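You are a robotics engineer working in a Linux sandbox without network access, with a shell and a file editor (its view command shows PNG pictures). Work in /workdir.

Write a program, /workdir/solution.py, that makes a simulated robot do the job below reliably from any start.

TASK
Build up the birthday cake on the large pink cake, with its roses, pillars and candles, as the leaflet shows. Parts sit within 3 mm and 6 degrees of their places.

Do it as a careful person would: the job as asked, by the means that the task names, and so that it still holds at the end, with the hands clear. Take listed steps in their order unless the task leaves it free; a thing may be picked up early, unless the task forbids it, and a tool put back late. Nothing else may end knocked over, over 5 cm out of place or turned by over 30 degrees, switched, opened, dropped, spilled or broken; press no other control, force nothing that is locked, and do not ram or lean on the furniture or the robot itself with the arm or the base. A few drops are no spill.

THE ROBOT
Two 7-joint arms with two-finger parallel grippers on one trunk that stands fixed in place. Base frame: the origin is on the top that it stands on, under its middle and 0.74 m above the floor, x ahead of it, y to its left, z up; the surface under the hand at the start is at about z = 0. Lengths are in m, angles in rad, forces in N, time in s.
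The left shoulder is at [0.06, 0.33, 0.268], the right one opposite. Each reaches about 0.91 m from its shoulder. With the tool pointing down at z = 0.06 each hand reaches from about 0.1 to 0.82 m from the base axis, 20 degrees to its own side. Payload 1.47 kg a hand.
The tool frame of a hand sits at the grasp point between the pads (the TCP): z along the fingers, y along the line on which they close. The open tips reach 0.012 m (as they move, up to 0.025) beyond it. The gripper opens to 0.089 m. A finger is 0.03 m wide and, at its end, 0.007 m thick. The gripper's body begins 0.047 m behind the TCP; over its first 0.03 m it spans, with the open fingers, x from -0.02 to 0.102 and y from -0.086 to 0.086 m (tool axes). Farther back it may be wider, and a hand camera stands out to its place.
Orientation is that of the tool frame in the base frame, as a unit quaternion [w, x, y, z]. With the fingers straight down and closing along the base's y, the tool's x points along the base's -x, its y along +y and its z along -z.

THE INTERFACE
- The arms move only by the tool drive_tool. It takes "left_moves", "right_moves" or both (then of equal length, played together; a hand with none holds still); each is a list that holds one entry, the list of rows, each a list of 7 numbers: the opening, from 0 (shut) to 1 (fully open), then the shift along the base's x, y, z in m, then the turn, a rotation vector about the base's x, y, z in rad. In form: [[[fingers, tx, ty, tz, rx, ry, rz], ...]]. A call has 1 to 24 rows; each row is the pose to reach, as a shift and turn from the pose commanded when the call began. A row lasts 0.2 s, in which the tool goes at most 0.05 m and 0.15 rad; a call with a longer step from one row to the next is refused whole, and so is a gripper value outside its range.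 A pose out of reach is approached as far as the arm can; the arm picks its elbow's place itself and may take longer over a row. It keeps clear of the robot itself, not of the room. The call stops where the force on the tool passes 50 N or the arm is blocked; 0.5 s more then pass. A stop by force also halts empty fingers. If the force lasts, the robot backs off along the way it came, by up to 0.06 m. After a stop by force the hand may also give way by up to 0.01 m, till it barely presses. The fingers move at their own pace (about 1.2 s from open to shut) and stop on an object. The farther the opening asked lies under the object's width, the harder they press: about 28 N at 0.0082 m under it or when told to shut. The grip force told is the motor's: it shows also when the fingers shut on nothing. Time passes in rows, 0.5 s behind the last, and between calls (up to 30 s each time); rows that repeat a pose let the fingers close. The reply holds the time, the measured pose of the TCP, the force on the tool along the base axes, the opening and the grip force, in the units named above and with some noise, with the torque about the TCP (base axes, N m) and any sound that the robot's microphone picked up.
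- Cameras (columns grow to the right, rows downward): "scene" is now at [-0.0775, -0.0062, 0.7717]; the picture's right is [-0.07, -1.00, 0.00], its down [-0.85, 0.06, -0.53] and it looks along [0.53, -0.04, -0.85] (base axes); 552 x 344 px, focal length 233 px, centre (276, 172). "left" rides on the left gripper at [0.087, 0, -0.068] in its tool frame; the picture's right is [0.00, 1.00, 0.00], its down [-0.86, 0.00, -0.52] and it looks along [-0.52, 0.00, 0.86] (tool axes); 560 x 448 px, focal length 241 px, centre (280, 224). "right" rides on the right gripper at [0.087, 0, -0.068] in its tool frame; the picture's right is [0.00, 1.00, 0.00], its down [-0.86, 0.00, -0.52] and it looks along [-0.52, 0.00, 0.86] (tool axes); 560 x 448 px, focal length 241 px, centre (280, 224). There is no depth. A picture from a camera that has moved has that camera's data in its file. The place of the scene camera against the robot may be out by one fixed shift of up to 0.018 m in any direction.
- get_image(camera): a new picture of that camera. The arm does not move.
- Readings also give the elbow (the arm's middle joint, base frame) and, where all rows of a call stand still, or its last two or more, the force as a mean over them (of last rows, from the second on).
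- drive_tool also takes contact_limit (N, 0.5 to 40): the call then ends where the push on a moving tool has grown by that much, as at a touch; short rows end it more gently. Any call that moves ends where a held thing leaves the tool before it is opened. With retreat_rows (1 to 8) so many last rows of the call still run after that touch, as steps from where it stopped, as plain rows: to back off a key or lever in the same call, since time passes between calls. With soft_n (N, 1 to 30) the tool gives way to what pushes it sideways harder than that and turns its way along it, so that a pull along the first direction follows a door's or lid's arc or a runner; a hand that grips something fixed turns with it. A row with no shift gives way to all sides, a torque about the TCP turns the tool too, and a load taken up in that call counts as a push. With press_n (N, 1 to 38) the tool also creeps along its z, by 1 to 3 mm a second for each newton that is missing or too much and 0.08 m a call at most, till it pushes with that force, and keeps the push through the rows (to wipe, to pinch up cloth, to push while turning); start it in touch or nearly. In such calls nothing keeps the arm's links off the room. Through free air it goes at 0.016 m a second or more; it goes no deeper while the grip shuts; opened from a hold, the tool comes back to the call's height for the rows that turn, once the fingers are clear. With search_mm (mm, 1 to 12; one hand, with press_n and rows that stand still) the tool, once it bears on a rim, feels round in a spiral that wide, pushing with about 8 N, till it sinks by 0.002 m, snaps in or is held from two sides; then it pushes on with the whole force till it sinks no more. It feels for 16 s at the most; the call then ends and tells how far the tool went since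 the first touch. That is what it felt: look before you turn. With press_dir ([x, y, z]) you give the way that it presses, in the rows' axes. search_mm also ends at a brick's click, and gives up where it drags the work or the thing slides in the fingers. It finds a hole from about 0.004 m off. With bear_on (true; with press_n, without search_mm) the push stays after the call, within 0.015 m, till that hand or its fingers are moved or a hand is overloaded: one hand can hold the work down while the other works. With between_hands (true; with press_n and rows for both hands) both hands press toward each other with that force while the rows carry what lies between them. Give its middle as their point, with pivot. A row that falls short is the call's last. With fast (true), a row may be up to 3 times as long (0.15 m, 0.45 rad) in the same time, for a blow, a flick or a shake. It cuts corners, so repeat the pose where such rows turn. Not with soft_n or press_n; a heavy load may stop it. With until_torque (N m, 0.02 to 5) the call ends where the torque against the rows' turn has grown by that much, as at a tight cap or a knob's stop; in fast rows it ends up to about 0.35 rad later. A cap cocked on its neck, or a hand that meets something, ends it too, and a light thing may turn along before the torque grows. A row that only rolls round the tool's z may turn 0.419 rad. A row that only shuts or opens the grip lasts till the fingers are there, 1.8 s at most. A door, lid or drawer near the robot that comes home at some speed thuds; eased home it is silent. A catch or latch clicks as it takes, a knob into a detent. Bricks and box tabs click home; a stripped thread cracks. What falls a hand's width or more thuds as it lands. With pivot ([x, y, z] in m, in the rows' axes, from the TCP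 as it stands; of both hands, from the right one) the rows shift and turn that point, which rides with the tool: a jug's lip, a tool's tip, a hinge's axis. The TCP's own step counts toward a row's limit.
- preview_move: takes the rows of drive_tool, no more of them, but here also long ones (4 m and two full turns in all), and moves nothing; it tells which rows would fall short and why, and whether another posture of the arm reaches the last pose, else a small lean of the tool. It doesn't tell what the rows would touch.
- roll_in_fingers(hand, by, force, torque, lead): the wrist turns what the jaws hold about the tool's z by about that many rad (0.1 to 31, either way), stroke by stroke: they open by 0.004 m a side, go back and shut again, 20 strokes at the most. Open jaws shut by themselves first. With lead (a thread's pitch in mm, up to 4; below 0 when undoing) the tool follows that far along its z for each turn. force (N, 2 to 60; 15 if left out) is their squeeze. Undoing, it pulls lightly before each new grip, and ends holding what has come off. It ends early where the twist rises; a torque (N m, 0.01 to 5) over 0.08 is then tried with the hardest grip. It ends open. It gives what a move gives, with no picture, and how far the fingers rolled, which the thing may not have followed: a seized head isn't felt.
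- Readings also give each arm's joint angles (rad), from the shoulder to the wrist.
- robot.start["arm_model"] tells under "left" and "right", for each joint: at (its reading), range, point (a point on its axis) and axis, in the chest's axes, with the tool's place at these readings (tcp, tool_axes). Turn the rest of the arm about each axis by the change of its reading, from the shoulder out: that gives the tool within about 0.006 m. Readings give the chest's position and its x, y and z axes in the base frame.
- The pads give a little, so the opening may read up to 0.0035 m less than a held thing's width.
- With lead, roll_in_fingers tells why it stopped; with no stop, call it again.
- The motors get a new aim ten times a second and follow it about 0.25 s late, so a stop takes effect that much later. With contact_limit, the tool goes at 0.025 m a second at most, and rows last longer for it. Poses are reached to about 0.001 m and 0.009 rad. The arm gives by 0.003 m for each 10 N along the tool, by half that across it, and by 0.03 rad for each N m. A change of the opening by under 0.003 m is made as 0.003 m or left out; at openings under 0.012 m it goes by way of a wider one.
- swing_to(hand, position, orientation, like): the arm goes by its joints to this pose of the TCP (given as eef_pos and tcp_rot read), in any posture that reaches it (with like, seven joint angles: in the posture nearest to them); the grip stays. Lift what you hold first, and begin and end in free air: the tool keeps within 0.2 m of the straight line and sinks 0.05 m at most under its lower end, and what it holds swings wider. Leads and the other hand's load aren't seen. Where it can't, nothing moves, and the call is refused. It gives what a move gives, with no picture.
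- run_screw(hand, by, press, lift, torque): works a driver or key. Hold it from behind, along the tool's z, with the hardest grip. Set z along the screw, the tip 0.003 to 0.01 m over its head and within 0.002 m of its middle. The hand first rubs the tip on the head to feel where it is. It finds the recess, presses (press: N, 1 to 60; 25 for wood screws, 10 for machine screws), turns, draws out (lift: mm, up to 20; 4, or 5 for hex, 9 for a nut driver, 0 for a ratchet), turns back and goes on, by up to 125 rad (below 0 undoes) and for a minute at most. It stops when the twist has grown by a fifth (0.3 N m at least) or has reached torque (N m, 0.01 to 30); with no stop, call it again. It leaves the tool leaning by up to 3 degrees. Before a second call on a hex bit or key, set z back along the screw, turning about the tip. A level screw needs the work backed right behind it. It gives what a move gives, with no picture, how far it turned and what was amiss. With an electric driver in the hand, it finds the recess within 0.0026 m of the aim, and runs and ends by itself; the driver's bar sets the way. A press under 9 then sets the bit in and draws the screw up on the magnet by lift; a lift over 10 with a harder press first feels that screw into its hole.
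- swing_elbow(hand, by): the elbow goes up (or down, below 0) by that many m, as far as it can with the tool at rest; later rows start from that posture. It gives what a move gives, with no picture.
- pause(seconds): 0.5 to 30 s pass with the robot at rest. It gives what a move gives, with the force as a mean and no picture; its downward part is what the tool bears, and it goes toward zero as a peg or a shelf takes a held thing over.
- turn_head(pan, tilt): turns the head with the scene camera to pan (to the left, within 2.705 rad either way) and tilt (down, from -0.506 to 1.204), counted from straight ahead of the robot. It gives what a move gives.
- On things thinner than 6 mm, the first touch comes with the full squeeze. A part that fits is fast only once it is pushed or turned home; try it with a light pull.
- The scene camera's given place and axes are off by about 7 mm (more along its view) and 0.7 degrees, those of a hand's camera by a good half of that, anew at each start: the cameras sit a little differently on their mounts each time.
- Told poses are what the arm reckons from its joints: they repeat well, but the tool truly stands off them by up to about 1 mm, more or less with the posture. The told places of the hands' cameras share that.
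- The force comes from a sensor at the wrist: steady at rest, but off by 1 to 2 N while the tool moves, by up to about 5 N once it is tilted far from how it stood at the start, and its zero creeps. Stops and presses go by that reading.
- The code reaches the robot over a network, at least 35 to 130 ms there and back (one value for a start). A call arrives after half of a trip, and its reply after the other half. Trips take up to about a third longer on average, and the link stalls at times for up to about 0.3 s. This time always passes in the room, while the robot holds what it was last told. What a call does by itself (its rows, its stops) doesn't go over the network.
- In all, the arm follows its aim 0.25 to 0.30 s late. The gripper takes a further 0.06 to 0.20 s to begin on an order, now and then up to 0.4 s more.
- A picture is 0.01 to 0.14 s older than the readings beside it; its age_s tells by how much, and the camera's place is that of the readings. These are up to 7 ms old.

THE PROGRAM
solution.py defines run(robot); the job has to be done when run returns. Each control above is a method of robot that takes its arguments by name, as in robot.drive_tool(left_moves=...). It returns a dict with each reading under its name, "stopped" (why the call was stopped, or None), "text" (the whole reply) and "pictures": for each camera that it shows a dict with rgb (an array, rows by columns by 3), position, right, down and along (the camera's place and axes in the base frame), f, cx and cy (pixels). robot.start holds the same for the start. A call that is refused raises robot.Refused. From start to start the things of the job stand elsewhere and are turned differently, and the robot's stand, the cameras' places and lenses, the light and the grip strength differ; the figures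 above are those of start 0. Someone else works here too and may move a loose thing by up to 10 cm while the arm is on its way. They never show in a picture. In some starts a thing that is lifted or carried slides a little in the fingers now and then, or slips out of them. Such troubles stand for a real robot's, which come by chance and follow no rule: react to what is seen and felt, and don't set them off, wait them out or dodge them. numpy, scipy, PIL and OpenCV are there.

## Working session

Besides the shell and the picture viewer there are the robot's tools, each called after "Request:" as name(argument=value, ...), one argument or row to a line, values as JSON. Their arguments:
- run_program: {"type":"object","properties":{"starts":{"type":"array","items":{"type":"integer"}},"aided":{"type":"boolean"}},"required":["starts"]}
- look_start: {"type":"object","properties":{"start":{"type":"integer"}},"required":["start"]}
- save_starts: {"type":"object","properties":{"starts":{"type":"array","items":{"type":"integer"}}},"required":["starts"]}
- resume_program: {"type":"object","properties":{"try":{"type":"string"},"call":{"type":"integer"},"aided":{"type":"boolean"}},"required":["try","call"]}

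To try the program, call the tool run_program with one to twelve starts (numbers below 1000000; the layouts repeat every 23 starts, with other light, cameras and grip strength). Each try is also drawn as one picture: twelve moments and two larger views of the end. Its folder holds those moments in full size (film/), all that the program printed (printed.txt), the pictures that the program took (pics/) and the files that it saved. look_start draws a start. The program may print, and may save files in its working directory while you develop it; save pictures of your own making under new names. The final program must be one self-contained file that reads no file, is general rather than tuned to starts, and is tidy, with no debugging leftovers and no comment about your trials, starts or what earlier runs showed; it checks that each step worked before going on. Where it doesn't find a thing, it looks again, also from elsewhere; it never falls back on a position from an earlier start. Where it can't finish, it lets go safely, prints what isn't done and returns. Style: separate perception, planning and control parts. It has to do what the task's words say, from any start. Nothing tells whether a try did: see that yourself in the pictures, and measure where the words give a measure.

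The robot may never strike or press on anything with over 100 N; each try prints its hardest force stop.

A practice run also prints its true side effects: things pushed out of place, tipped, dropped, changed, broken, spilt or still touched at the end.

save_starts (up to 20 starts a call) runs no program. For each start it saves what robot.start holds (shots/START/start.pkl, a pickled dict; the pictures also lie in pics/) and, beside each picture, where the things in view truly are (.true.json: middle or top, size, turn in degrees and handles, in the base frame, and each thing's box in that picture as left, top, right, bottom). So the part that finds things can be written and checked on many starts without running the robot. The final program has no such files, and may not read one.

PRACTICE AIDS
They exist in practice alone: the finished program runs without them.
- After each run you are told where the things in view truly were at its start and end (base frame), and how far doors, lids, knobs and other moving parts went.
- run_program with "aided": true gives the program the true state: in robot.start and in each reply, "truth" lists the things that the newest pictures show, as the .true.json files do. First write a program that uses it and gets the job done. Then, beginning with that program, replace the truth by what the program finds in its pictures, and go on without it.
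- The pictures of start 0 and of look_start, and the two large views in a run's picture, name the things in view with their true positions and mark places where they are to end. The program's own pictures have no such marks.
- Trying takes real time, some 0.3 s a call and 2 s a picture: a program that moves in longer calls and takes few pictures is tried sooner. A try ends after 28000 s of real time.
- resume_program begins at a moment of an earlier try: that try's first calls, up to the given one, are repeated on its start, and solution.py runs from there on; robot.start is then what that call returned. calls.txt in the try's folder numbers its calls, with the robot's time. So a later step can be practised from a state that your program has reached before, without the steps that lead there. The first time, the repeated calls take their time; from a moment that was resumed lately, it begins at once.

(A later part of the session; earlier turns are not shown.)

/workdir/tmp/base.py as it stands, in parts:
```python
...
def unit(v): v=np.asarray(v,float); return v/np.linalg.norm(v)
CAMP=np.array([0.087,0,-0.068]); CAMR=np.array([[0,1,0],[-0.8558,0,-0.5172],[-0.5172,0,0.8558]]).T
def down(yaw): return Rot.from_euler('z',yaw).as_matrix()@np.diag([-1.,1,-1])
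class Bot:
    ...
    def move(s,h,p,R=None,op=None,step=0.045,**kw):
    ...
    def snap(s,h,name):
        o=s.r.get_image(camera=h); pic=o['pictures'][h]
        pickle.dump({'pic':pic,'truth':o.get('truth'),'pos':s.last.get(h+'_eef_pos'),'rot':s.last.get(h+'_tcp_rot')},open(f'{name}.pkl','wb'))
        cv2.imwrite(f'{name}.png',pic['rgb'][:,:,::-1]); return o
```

View /workdir/tmp/l0.png

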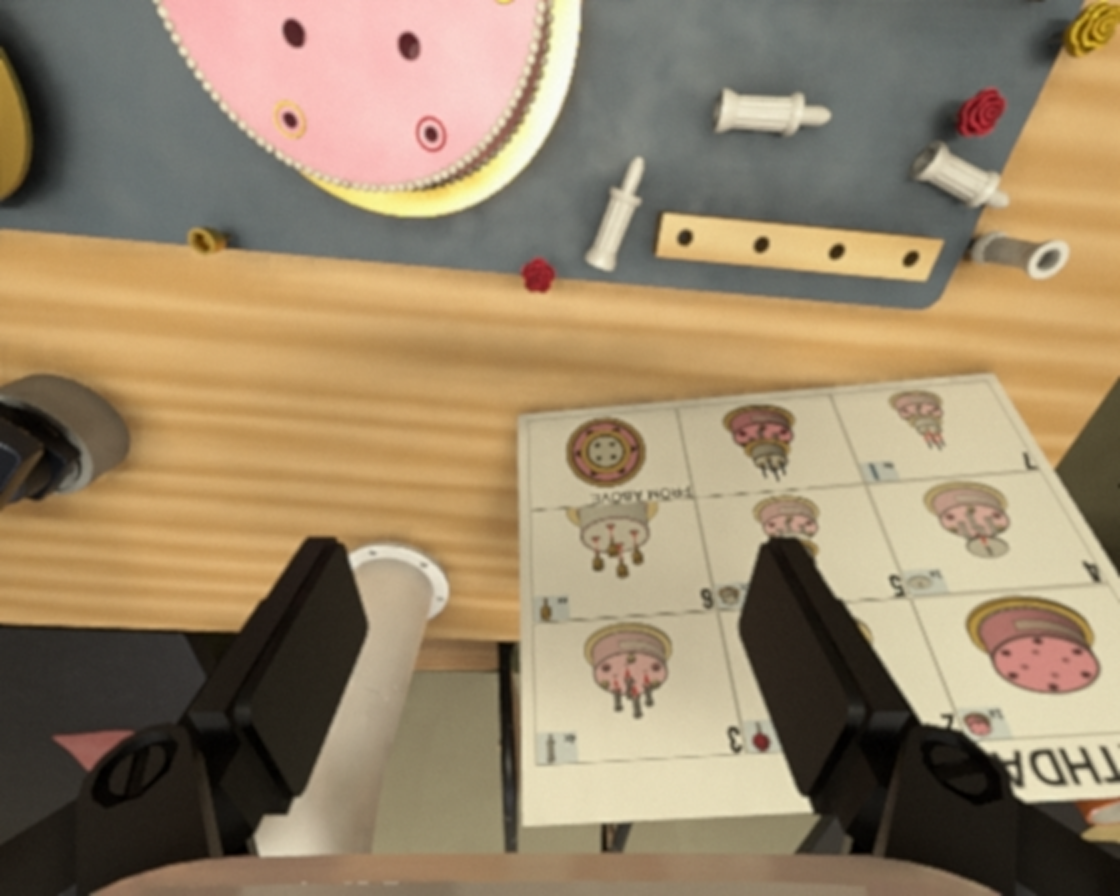

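View /workdir/runs/003_start0/film.png

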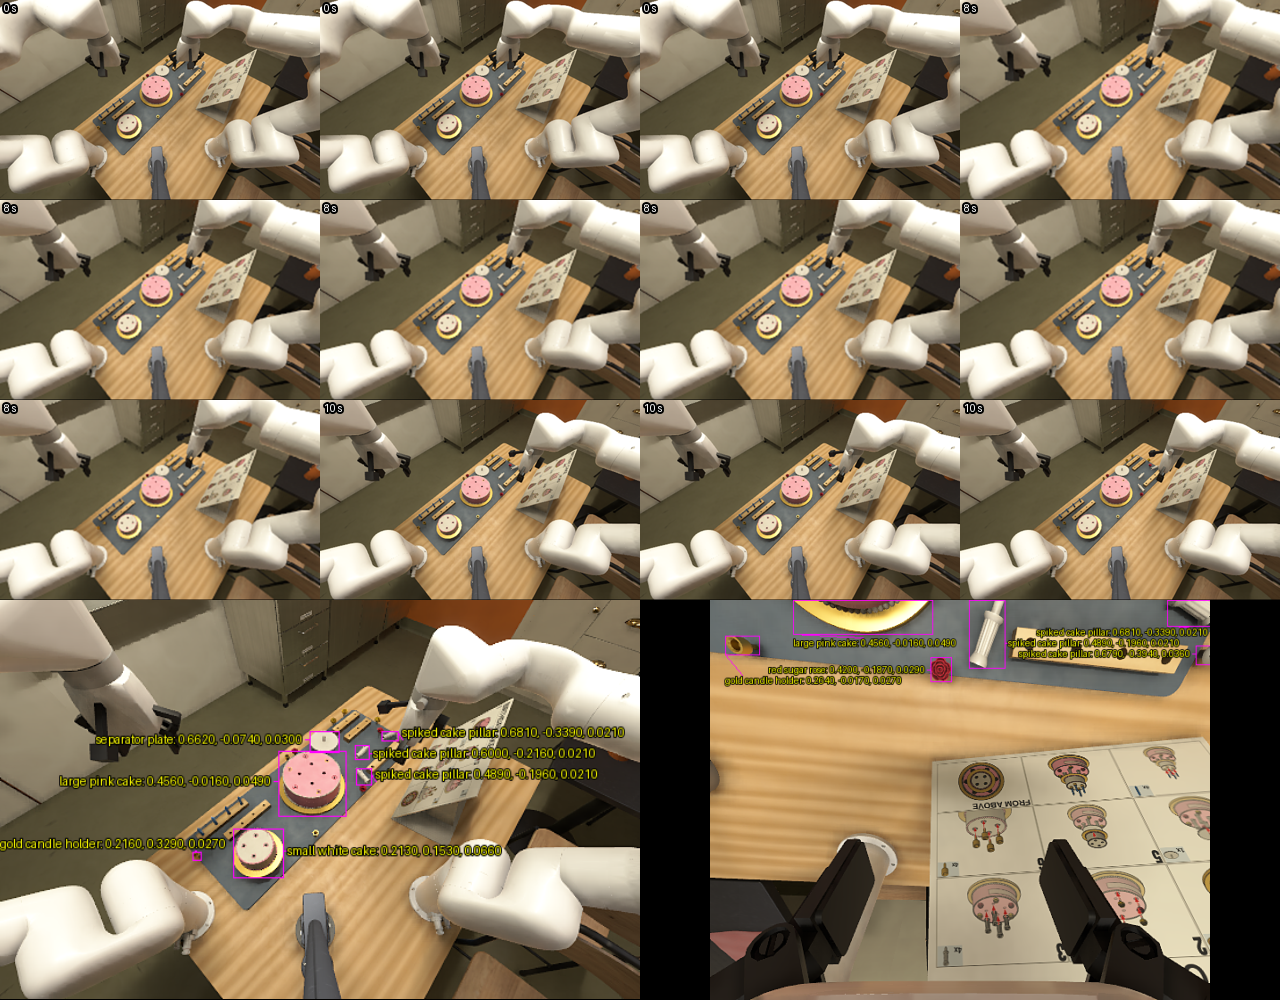

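```bash
cd /workdir; cat > tmp/geo.py <<'E'
import numpy as np,pickle,cv2
def ray(p,u,v):
    d=p['along']+p['right']*(u-p['cx'])/p['f']+p['down']*(v-p['cy'])/p['f']; return d/np.linalg.norm(d)
def tri(obs):
    A=np.zeros((3,3));b=np.zeros(3)
    for p,u,v in obs:
        d=ray(p,u,v);M=np.eye(3)-np.outer(d,d);A+=M;b+=M@p['position']
    return np.linalg.solve(A,b)
def onz(p,u,v,z):
    d=ray(p,u,v);return p['position']+d*(z-p['position'][2])/d[2]
def proj(p,X):
    d=np.asarray(X)-p['position'];z=d@p['along'];return np.stack([p['cx']+p['f']*(d@p['right'])/z,p['cy']+p['f']*(d@p['down'])/z],-1)
E
python3 -c "
import sys;sys.path.insert(0,'tmp')
from geo import *
a=pickle.load(open('runs/003_start0/leaf0.pkl','rb'))['pic'];b=pickle.load(open('runs/003_start0/leaf1.pkl','rb'))['pic']
s=pickle.load(open('shots/0/start.pkl','rb'))['pictures']['scene']
print(tri([(a,259,207),(s,339,187)]))
print(tri([(a,261,413),(s,402,172)]))
print(tri([(a,496,187),(s,385,113)]))
print(onz(a,496,187,0.08))
cv2.imwrite('tmp/s.png',cv2.resize(s['rgb'][60:220,300:480,::-1],None,fx=5,fy=5,interpolation=cv2.INTER_CUBIC))
"
```

```text
[ 0.31696423 -0.26767274  0.00343449]
[ 0.22762319 -0.37193602  0.25853716]
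[ 0.67274977 -0.55023531 -0.00619202]
[ 0.62253072 -0.4417103   0.08      ]
```

View /workdir/tmp/s.png

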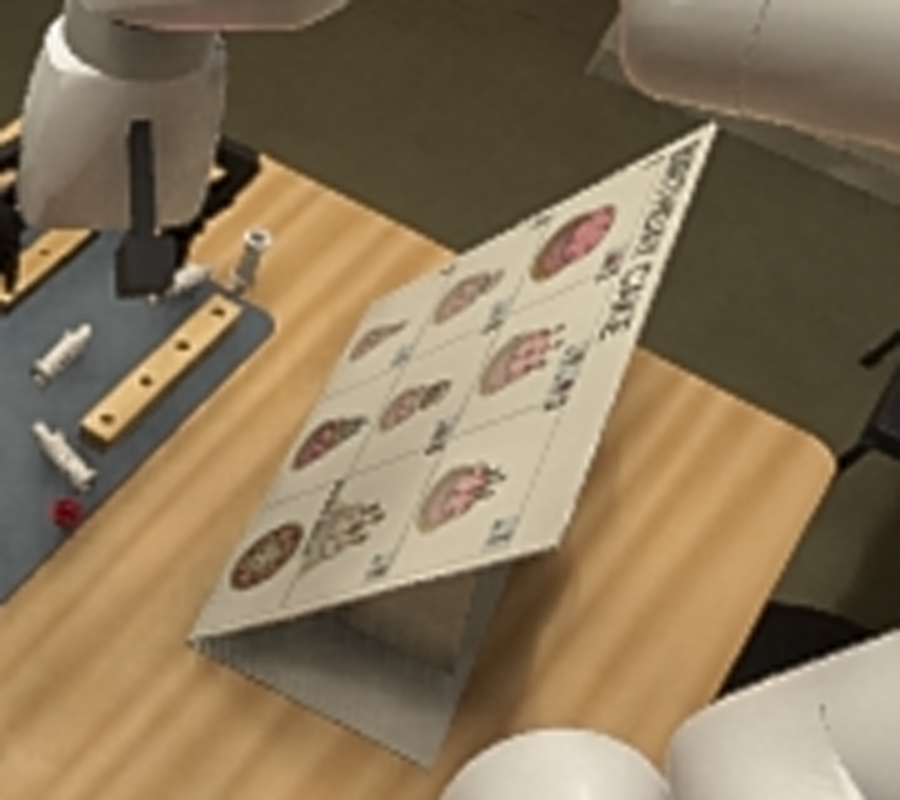

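View /workdir/tmp/l1.png

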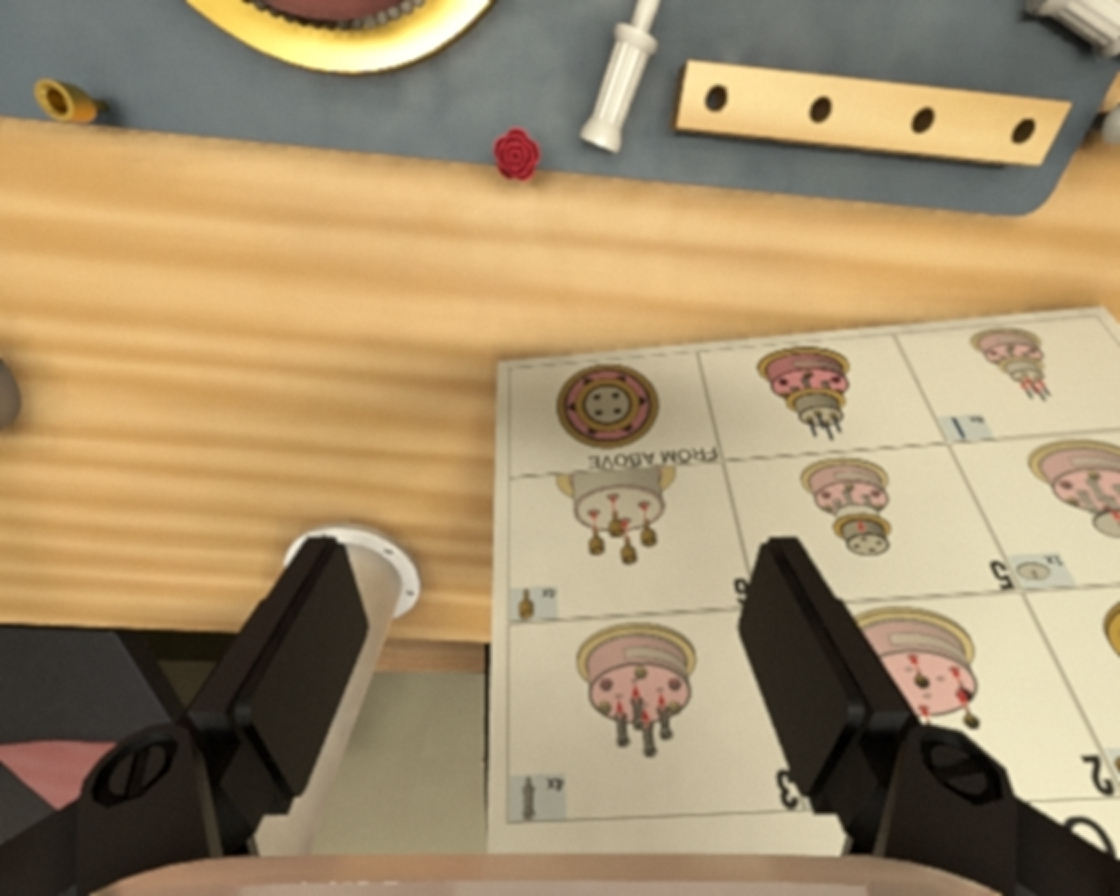

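```bash
cd /workdir; cat tmp/base.py > solution.py; cat >> solution.py <<'E'
def run(robot):
    b=Bot(robot)
    b.move('left',[0.3,0.3,0.4])
    b.move('right',[0.42,-0.1,0.4])
    BR=np.array([0.317,-0.268,0.003]);U=np.array([-0.089,-0.104,0.255]);L=np.array([0.352,-0.275,0])
    n=unit(np.cross(U,L)); 
    if n[2]<0:n=-n
    yaw=np.arctan2(-n[1],-n[0])
    R=down(yaw)
    b.move('right',[0.5,-0.2,0.35],R)
    ax=np.cross([0,0,-1],-n); R=Rot.from_rotvec(unit(ax)*0.75).as_matrix()@R
    k=0
    for r,fv in enumerate([0.74,0.45,0.16]):
        for c,fu in (list(enumerate([0.83,0.5,0.17]))[::1 if r%2==0 else -1]):
            t=BR+U*fv+L*fu
            e=t+n*0.15+unit(U)*(0.02 if r<2 else 0.05)
            b.move('right',e-R@CAMP,R)
            b.snap('right',f'leaf{r}{c}')
E
```

```text
(no output)
```

Request:
run_program(
  starts=[0],
)

```text
start 0: the program ran to its end; ended at 24 s after 21 calls; force stops 0; side effects: none; picture: runs/004_start0/film.png
truly, at the start (base frame, m): large pink cake middle [0.456, -0.016, 0.049], turned 134.0 degrees; spiked cake pillar middle [0.681, -0.339, 0.021], turned 29.0 degrees; spiked cake pillar middle [0.679, -0.394, 0.036], turned 171.0 degrees; spiked cake pillar middle [0.6, -0.216, 0.021], turned -135.0 degrees; spiked cake pillar middle [0.489, -0.196, 0.021], turned -62.0 degrees; red sugar rose middle [0.602, 0.039, 0.029], turned -90.0 degrees; yellow sugar rose middle [0.756, -0.119, 0.029], turned -81.0 degrees; red sugar rose middle [0.691, -0.298, 0.029], turned -112.0 degrees; yellow sugar rose middle [0.753, -0.299, 0.029], turned -87.0 degrees; red sugar rose middle [0.42, -0.187, 0.029], turned -119.0 degrees; yellow sugar rose middle [0.82, -0.173, 0.019], turned 124.0 degrees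; separator plate middle [0.662, -0.074, 0.03], turned 43.0 degrees; small white cake middle [0.213, 0.153, 0.066], turned 134.0 degrees; gold candle holder middle [0.575, 0.068, 0.027], turned 122.0 degrees; blue twist candle middle [0.392, 0.219, 0.039], turned 134.0 degrees; gold candle holder middle [0.264, -0.017, 0.027], turned -87.0 degrees
truly, at the end (base frame, m): large pink cake middle [0.456, -0.016, 0.049], turned 134.0 degrees; spiked cake pillar middle [0.681, -0.339, 0.021], turned 29.0 degrees; spiked cake pillar middle [0.679, -0.394, 0.036], turned 171.0 degrees; spiked cake pillar middle [0.6, -0.216, 0.021], turned -135.0 degrees; spiked cake pillar middle [0.489, -0.196, 0.021], turned -62.0 degrees; red sugar rose middle [0.602, 0.039, 0.029], turned -90.0 degrees; red sugar rose middle [0.691, -0.298, 0.029], turned -112.0 degrees; yellow sugar rose middle [0.753, -0.299, 0.029], turned -87.0 degrees; red sugar rose middle [0.42, -0.187, 0.029], turned -119.0 degrees; separator plate middle [0.662, -0.074, 0.03], turned 43.0 degrees; small white cake middle [0.213, 0.153, 0.066], turned 134.0 degrees; gold candle holder middle [0.575, 0.068, 0.027], turned 122.0 degrees; blue twist candle middle [0.392, 0.219, 0.039], turned 134.0 degrees; gold candle holder middle [0.264, -0.017, 0.027], turned -87.0 degrees; blue twist candle middle [0.357, 0.255, 0.039], turned 134.0 degrees; gold candle holder middle [0.216, 0.329, 0.027], turned -24.0 degrees
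move left [0.3 0.3 0.4] err [-0.5  0.4  0.1] 0.006 None []
move right [ 0.42 -0.1   0.4 ] err [ 0.4 -1.1 -0.4] 0.0 None []
move right [ 0.5  -0.2   0.35] err [-1.1  1.2  0.9] 0.005 None []
move right [ 0.551 -0.563  0.29 ] err [ 1.  -0.6 -0.3] 0.008 None []
move right [ 0.435 -0.472  0.29 ] err [-0.6  0.3  0.1] 0.006 None []
move right [ 0.318 -0.381  0.29 ] err [ 0.  -0.4 -0.2] 0.008 None []
move right [ 0.344 -0.351  0.216] err [ 0.4 -0.2  0.3] 0.012 None []
move right [ 0.46  -0.442  0.216] err [ 0.  -0.3 -0.3] 0.007 None []
move right [ 0.577 -0.533  0.216] err [-0.3  0.5 -0.1] 0.009 None []
move right [ 0.593 -0.513  0.168] err [0.2 0.7 0.1] 0.006 None []
move right [ 0.477 -0.423  0.168] err [ 0.6 -1.1  0.8] 0.006 None []
move right [ 0.361 -0.332  0.168] err [-0.5  0.4 -0.7] 0.005 None []
```

```bash
cd /workdir; python3 -c "
import cv2,numpy as np
rows=[]
for r in range(3):
    rows.append(np.hstack([cv2.resize(cv2.imread(f'runs/004_start0/leaf{r}{c}.png')[100:330,130:430][::-1,::-1],None,fx=2,fy=2,interpolation=cv2.INTER_CUBIC) for c in range(3)]))
cv2.imwrite('tmp/m.png',np.vstack(rows))"
```

```text
(no output)
```

View /workdir/tmp/m.png

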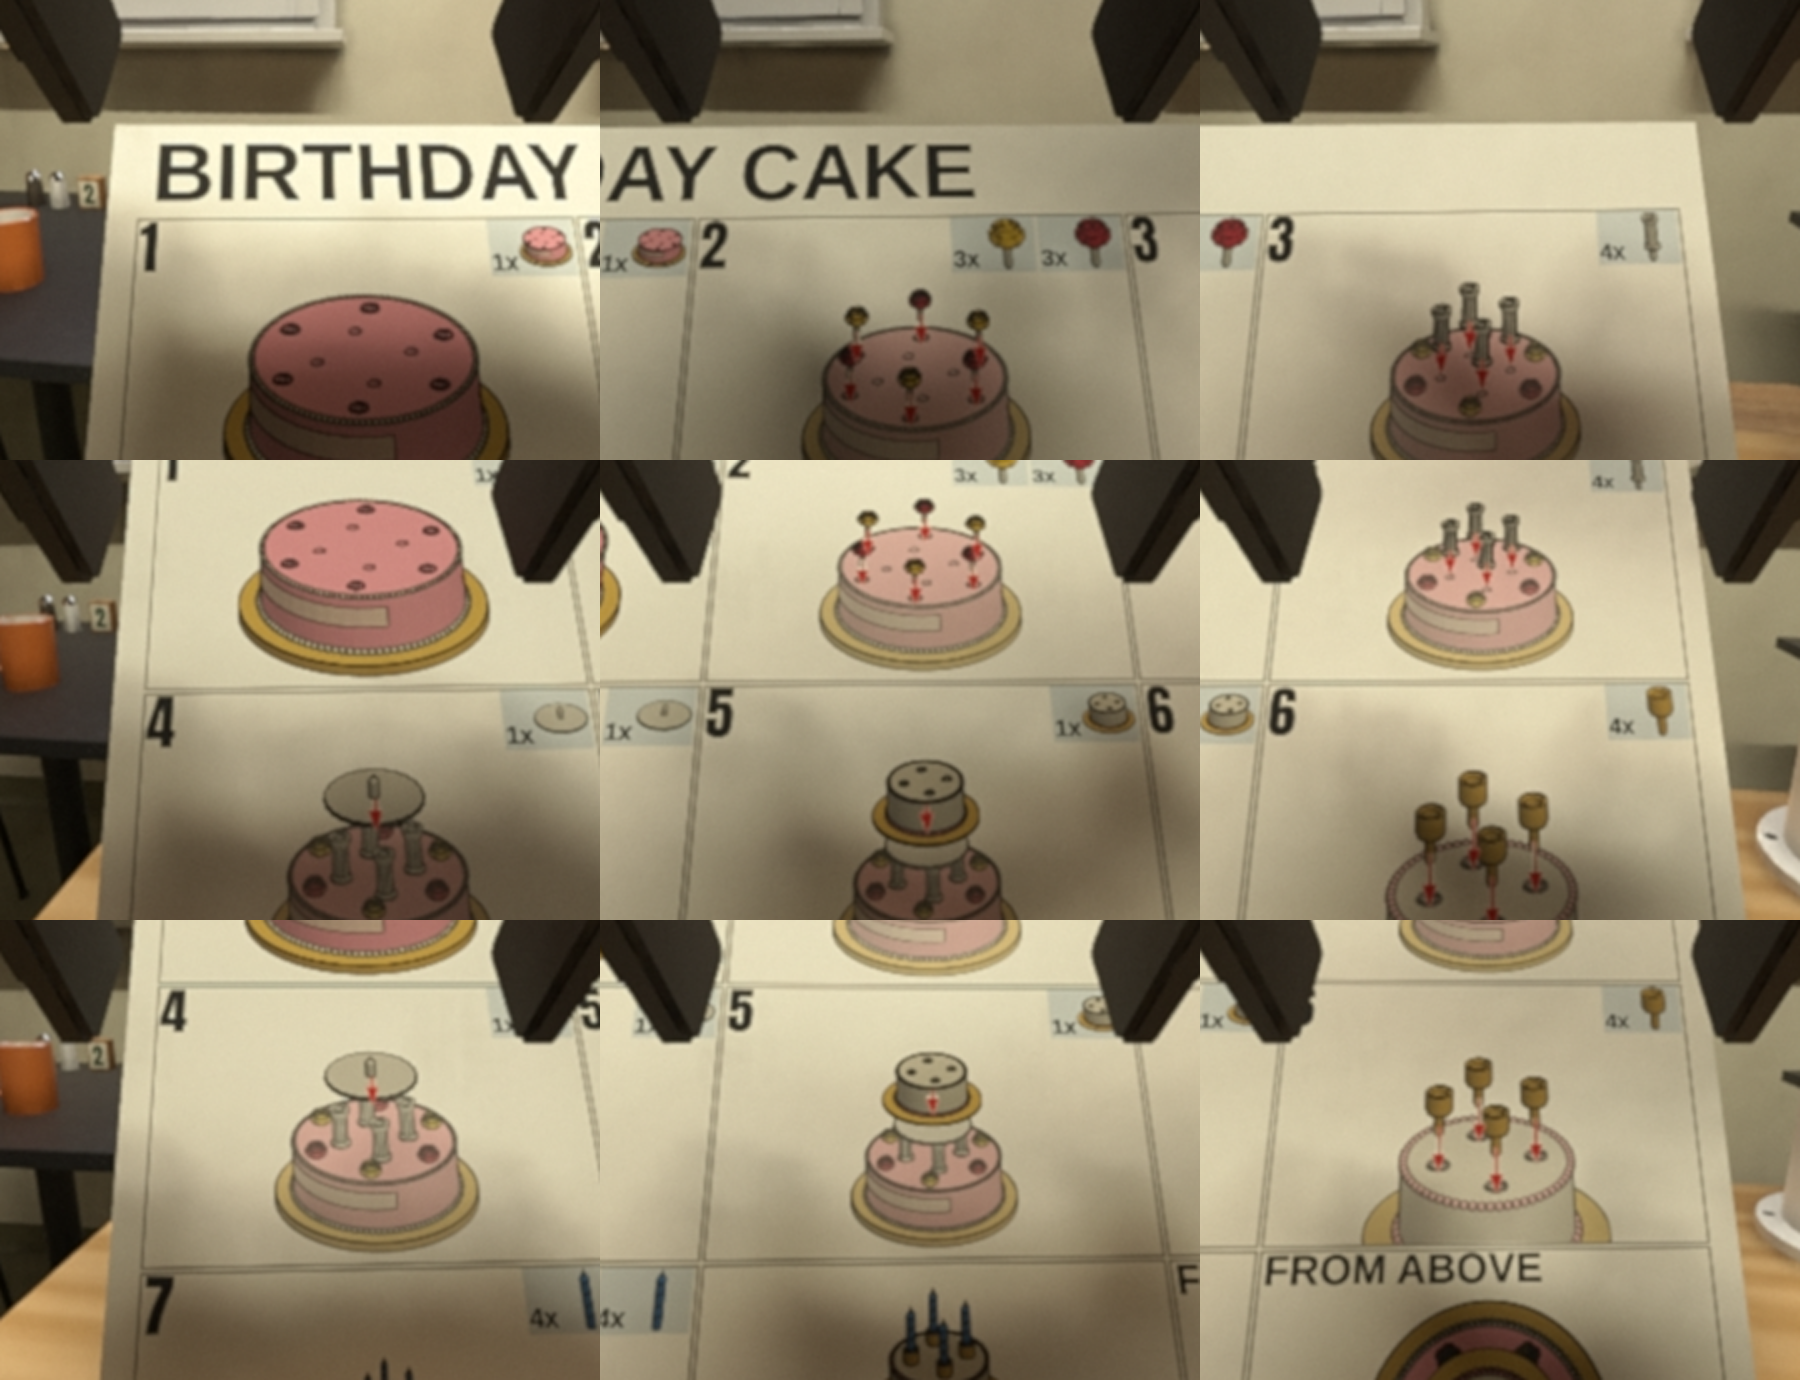

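```bash
cd /workdir; python3 -c "
import cv2,numpy as np
def g(im): return (255*np.clip(im/150.,0,1)**0.7).astype(np.uint8)
M=np.hstack([cv2.resize(g(cv2.imread(f'runs/004_start0/leaf2{c}.png')[0:150,180:380][::-1,::-1]),None,fx=3,fy=3,interpolation=cv2.INTER_CUBIC) for c in range(3)])
cv2.imwrite('tmp/m.png',M)"
```

```text
(no output)
```

View /workdir/tmp/m.png

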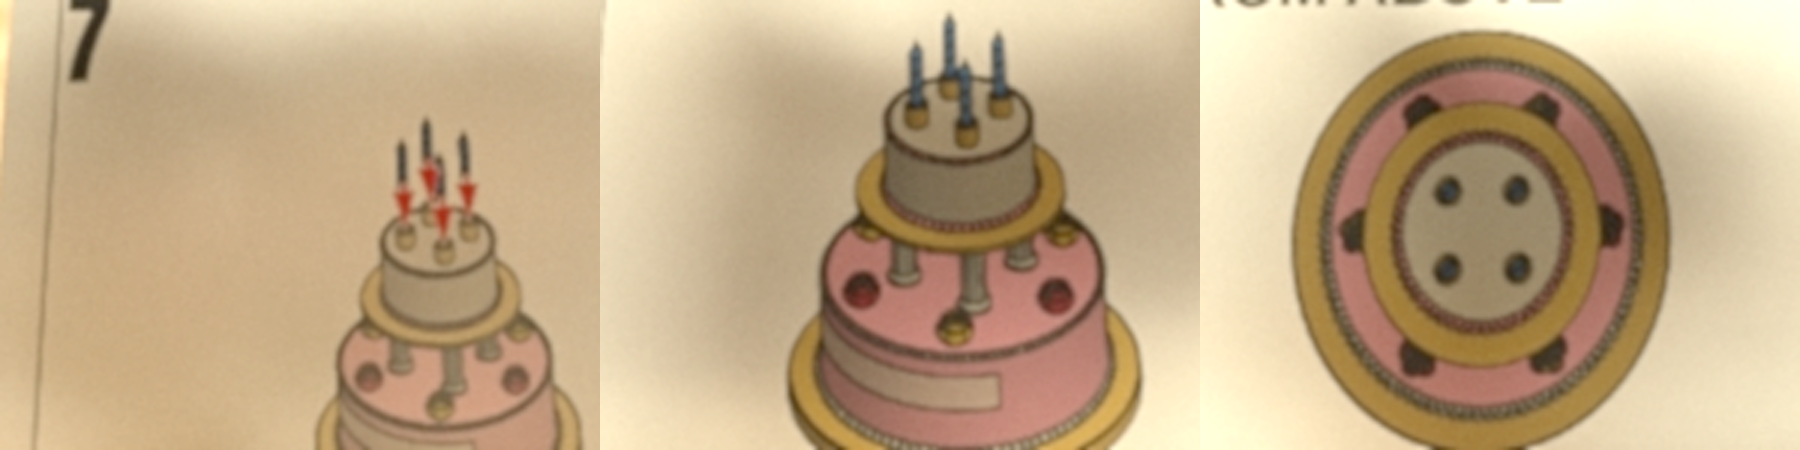

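```bash
cd /workdir; cat tmp/base.py > solution.py; cat >> solution.py <<'E'
def view(b,h,t,yaw,elev,d,name):
    a=np.array([np.cos(yaw)*np.cos(elev),np.sin(yaw)*np.cos(elev),-np.sin(elev)])
    x=np.array([-np.sin(yaw),np.cos(yaw),0]); y=np.cross(a,x)
    R=np.array([x,y,a]).T@CAMR.T
    e=np.array(t)-a*d
    b.move(h,e-R@CAMP,R); b.snap(h,name)
def view2(b,h,t,yaw,tilt,d,name,off=0.0):
    # tool leaning by tilt (fingers forward), camera on top
    R=down(yaw+np.pi)
    R=Rot.from_rotvec(np.array([np.sin(yaw),-np.cos(yaw),0])*tilt).as_matrix()@R
    b.move(h,np.array(t)-R[:,2]*d,R); b.snap(h,name)
def run(robot):
    b=Bot(robot)
    b.move('left',[0.3,0.4,0.4])
    view(b,'right',[0.456,-0.016,0.087],0,1.3,0.22,'cake')
    view(b,'right',[0.662,-0.074,0.03],0,1.05,0.2,'plate')
    view(b,'right',[0.6,-0.216,0.02],0,1.05,0.17,'pil')
    view(b,'right',[0.69,-0.33,0.02],0,1.05,0.2,'rose')
    view(b,'right',[0.756,-0.119,0.03],0,1.05,0.15,'rose2')
    b.move('right',[0.5,-0.1,0.35],down(0))
    view(b,'left',[0.213,0.153,0.093],0,1.3,0.18,'small')
    view(b,'left',[0.34,0.27,0.04],0,1.05,0.2,'candles')
    b.move('left',[0.3,0.3,0.3],down(0))
    b.move('left',[0.4,0.3,0.3],down(1.5))
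    view2(b,'left',[0.213,0.153,0.12],-1.57,0.9,0.1,'smallside')
    view2(b,'left',[0.216,0.329,0.04],-1.57,0.9,0.04,'holder')
    view2(b,'left',[0.216,0.329,0.06],-1.57,1.3,0.04,'holder2')
E
```

```text
(no output)
```

Request:
run_program(
  starts=[0],
  aided=true,
)

```text
start 0: the program ran to its end; ended at 31 s after 24 calls; force stops 0; side effects: none; picture: runs/005_start0/film.png
truly, at the start (base frame, m): large pink cake middle [0.456, -0.016, 0.049], turned 134.0 degrees; spiked cake pillar middle [0.681, -0.339, 0.021], turned 29.0 degrees; spiked cake pillar middle [0.679, -0.394, 0.036], turned 171.0 degrees; spiked cake pillar middle [0.6, -0.216, 0.021], turned -135.0 degrees; spiked cake pillar middle [0.489, -0.196, 0.021], turned -62.0 degrees; red sugar rose middle [0.602, 0.039, 0.029], turned -90.0 degrees; yellow sugar rose middle [0.756, -0.119, 0.029], turned -81.0 degrees; red sugar rose middle [0.691, -0.298, 0.029], turned -112.0 degrees; yellow sugar rose middle [0.753, -0.299, 0.029], turned -87.0 degrees; red sugar rose middle [0.42, -0.187, 0.029], turned -119.0 degrees; yellow sugar rose middle [0.82, -0.173, 0.019], turned 124.0 degrees; separator plate middle [0.662, -0.074, 0.03], turned 43.0 degrees; small white cake middle [0.213, 0.153, 0.066], turned 134.0 degrees; gold candle holder middle [0.575, 0.068, 0.027], turned 122.0 degrees; blue twist candle middle [0.392, 0.219, 0.039], turned 134.0 degrees; gold candle holder middle [0.264, -0.017, 0.027], turned -87.0 degrees
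truly, at the end (base frame, m): large pink cake middle [0.456, -0.016, 0.049], turned 134.0 degrees; spiked cake pillar middle [0.681, -0.339, 0.021], turned 29.0 degrees; spiked cake pillar middle [0.679, -0.394, 0.036], turned 171.0 degrees; spiked cake pillar middle [0.6, -0.216, 0.021], turned -135.0 degrees; spiked cake pillar middle [0.489, -0.196, 0.021], turned -62.0 degrees; red sugar rose middle [0.602, 0.039, 0.029], turned -90.0 degrees; yellow sugar rose middle [0.756, -0.119, 0.029], turned -81.0 degrees; red sugar rose middle [0.691, -0.298, 0.029], turned -112.0 degrees; yellow sugar rose middle [0.753, -0.299, 0.029], turned -87.0 degrees; red sugar rose middle [0.42, -0.187, 0.029], turned -119.0 degrees; yellow sugar rose middle [0.82, -0.173, 0.019], turned 124.0 degrees; separator plate middle [0.662, -0.074, 0.03], turned 43.0 degrees; small white cake middle [0.213, 0.153, 0.066], turned 134.0 degrees; gold candle holder middle [0.575, 0.068, 0.027], turned 122.0 degrees; blue twist candle middle [0.392, 0.219, 0.039], turned 134.0 degrees; gold candle holder middle [0.264, -0.017, 0.027], turned -87.0 degrees
move left [0.3 0.4 0.4] err [ 0.4 -1.   0.5] 0.0 None []
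move right [ 0.463 -0.016  0.21 ] err [0.4 0.2 0. ] 0.004 None []
move right [ 0.648 -0.074  0.134] err [-0.1  0.  -0.4] 0.007 None []
move right [ 0.601 -0.216  0.097] err [-0.9 -0.8  0.7] 0.007 None []
move right [ 0.676 -0.33   0.124] err [ 0.7  1.5 -0.4] 0.008 None []
move right [ 0.767 -0.119  0.09 ] err [-15.1 -33.8   5.1] 0.003 None []
move right [ 0.5  -0.1   0.35] err [ 0.1  0.4 -0.2] 0.006 None []
move left [0.23  0.153 0.178] err [-0.2  0.3 -0.7] 0.004 None []
move left [0.326 0.27  0.144] err [ 0.2  0.1 -0.1] 0.01 None []
move left [0.3 0.3 0.3] err [-0.3 -0.2  1.1] 0.013 None []
move left [0.4 0.3 0.3] err [-0.1  0.2 -0.5] 0.012 None []
move left [0.213 0.231 0.182] err [-0.1 -0.8 -0.3] 0.006 None []
move left [0.216 0.36  0.065] err [ -2.1 -77.6  71. ] 0.005 None []
move left [0.216 0.368 0.071] err [ -2.1 -83.9  64.9] 0.403 None []
```

```bash
cd /workdir; cat > tmp/tile.py <<'E'
import cv2,numpy as np,sys
def tile(ims,cols,scale=1.5,out='/workdir/tmp/m.png'):
    ims=[cv2.resize(i,None,fx=scale,fy=scale,interpolation=cv2.INTER_CUBIC) for i in ims]
    H=max(i.shape[0] for i in ims);W=max(i.shape[1] for i in ims)
    ims=[cv2.copyMakeBorder(i,0,H-i.shape[0]+2,0,W-i.shape[1]+2,0) for i in ims]
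    while len(ims)%cols: ims.append(ims[0]*0)
    cv2.imwrite(out,np.vstack([np.hstack(ims[i:i+cols]) for i in range(0,len(ims),cols)]))
if __name__=='__main__':
    tile([cv2.imread(f) for f in sys.argv[4:]],int(sys.argv[2]),float(sys.argv[3]),sys.argv[1])
E
cd runs/005_start0; python3 ../../tmp/tile.py /workdir/tmp/m.png 2 1.7 cake.png plate.png pil.png rose.png;  python3 ../../tmp/tile.py /workdir/tmp/m2.png 2 1.7 small.png candles.png smallside.png holder.png
```

```text
(no output)
```

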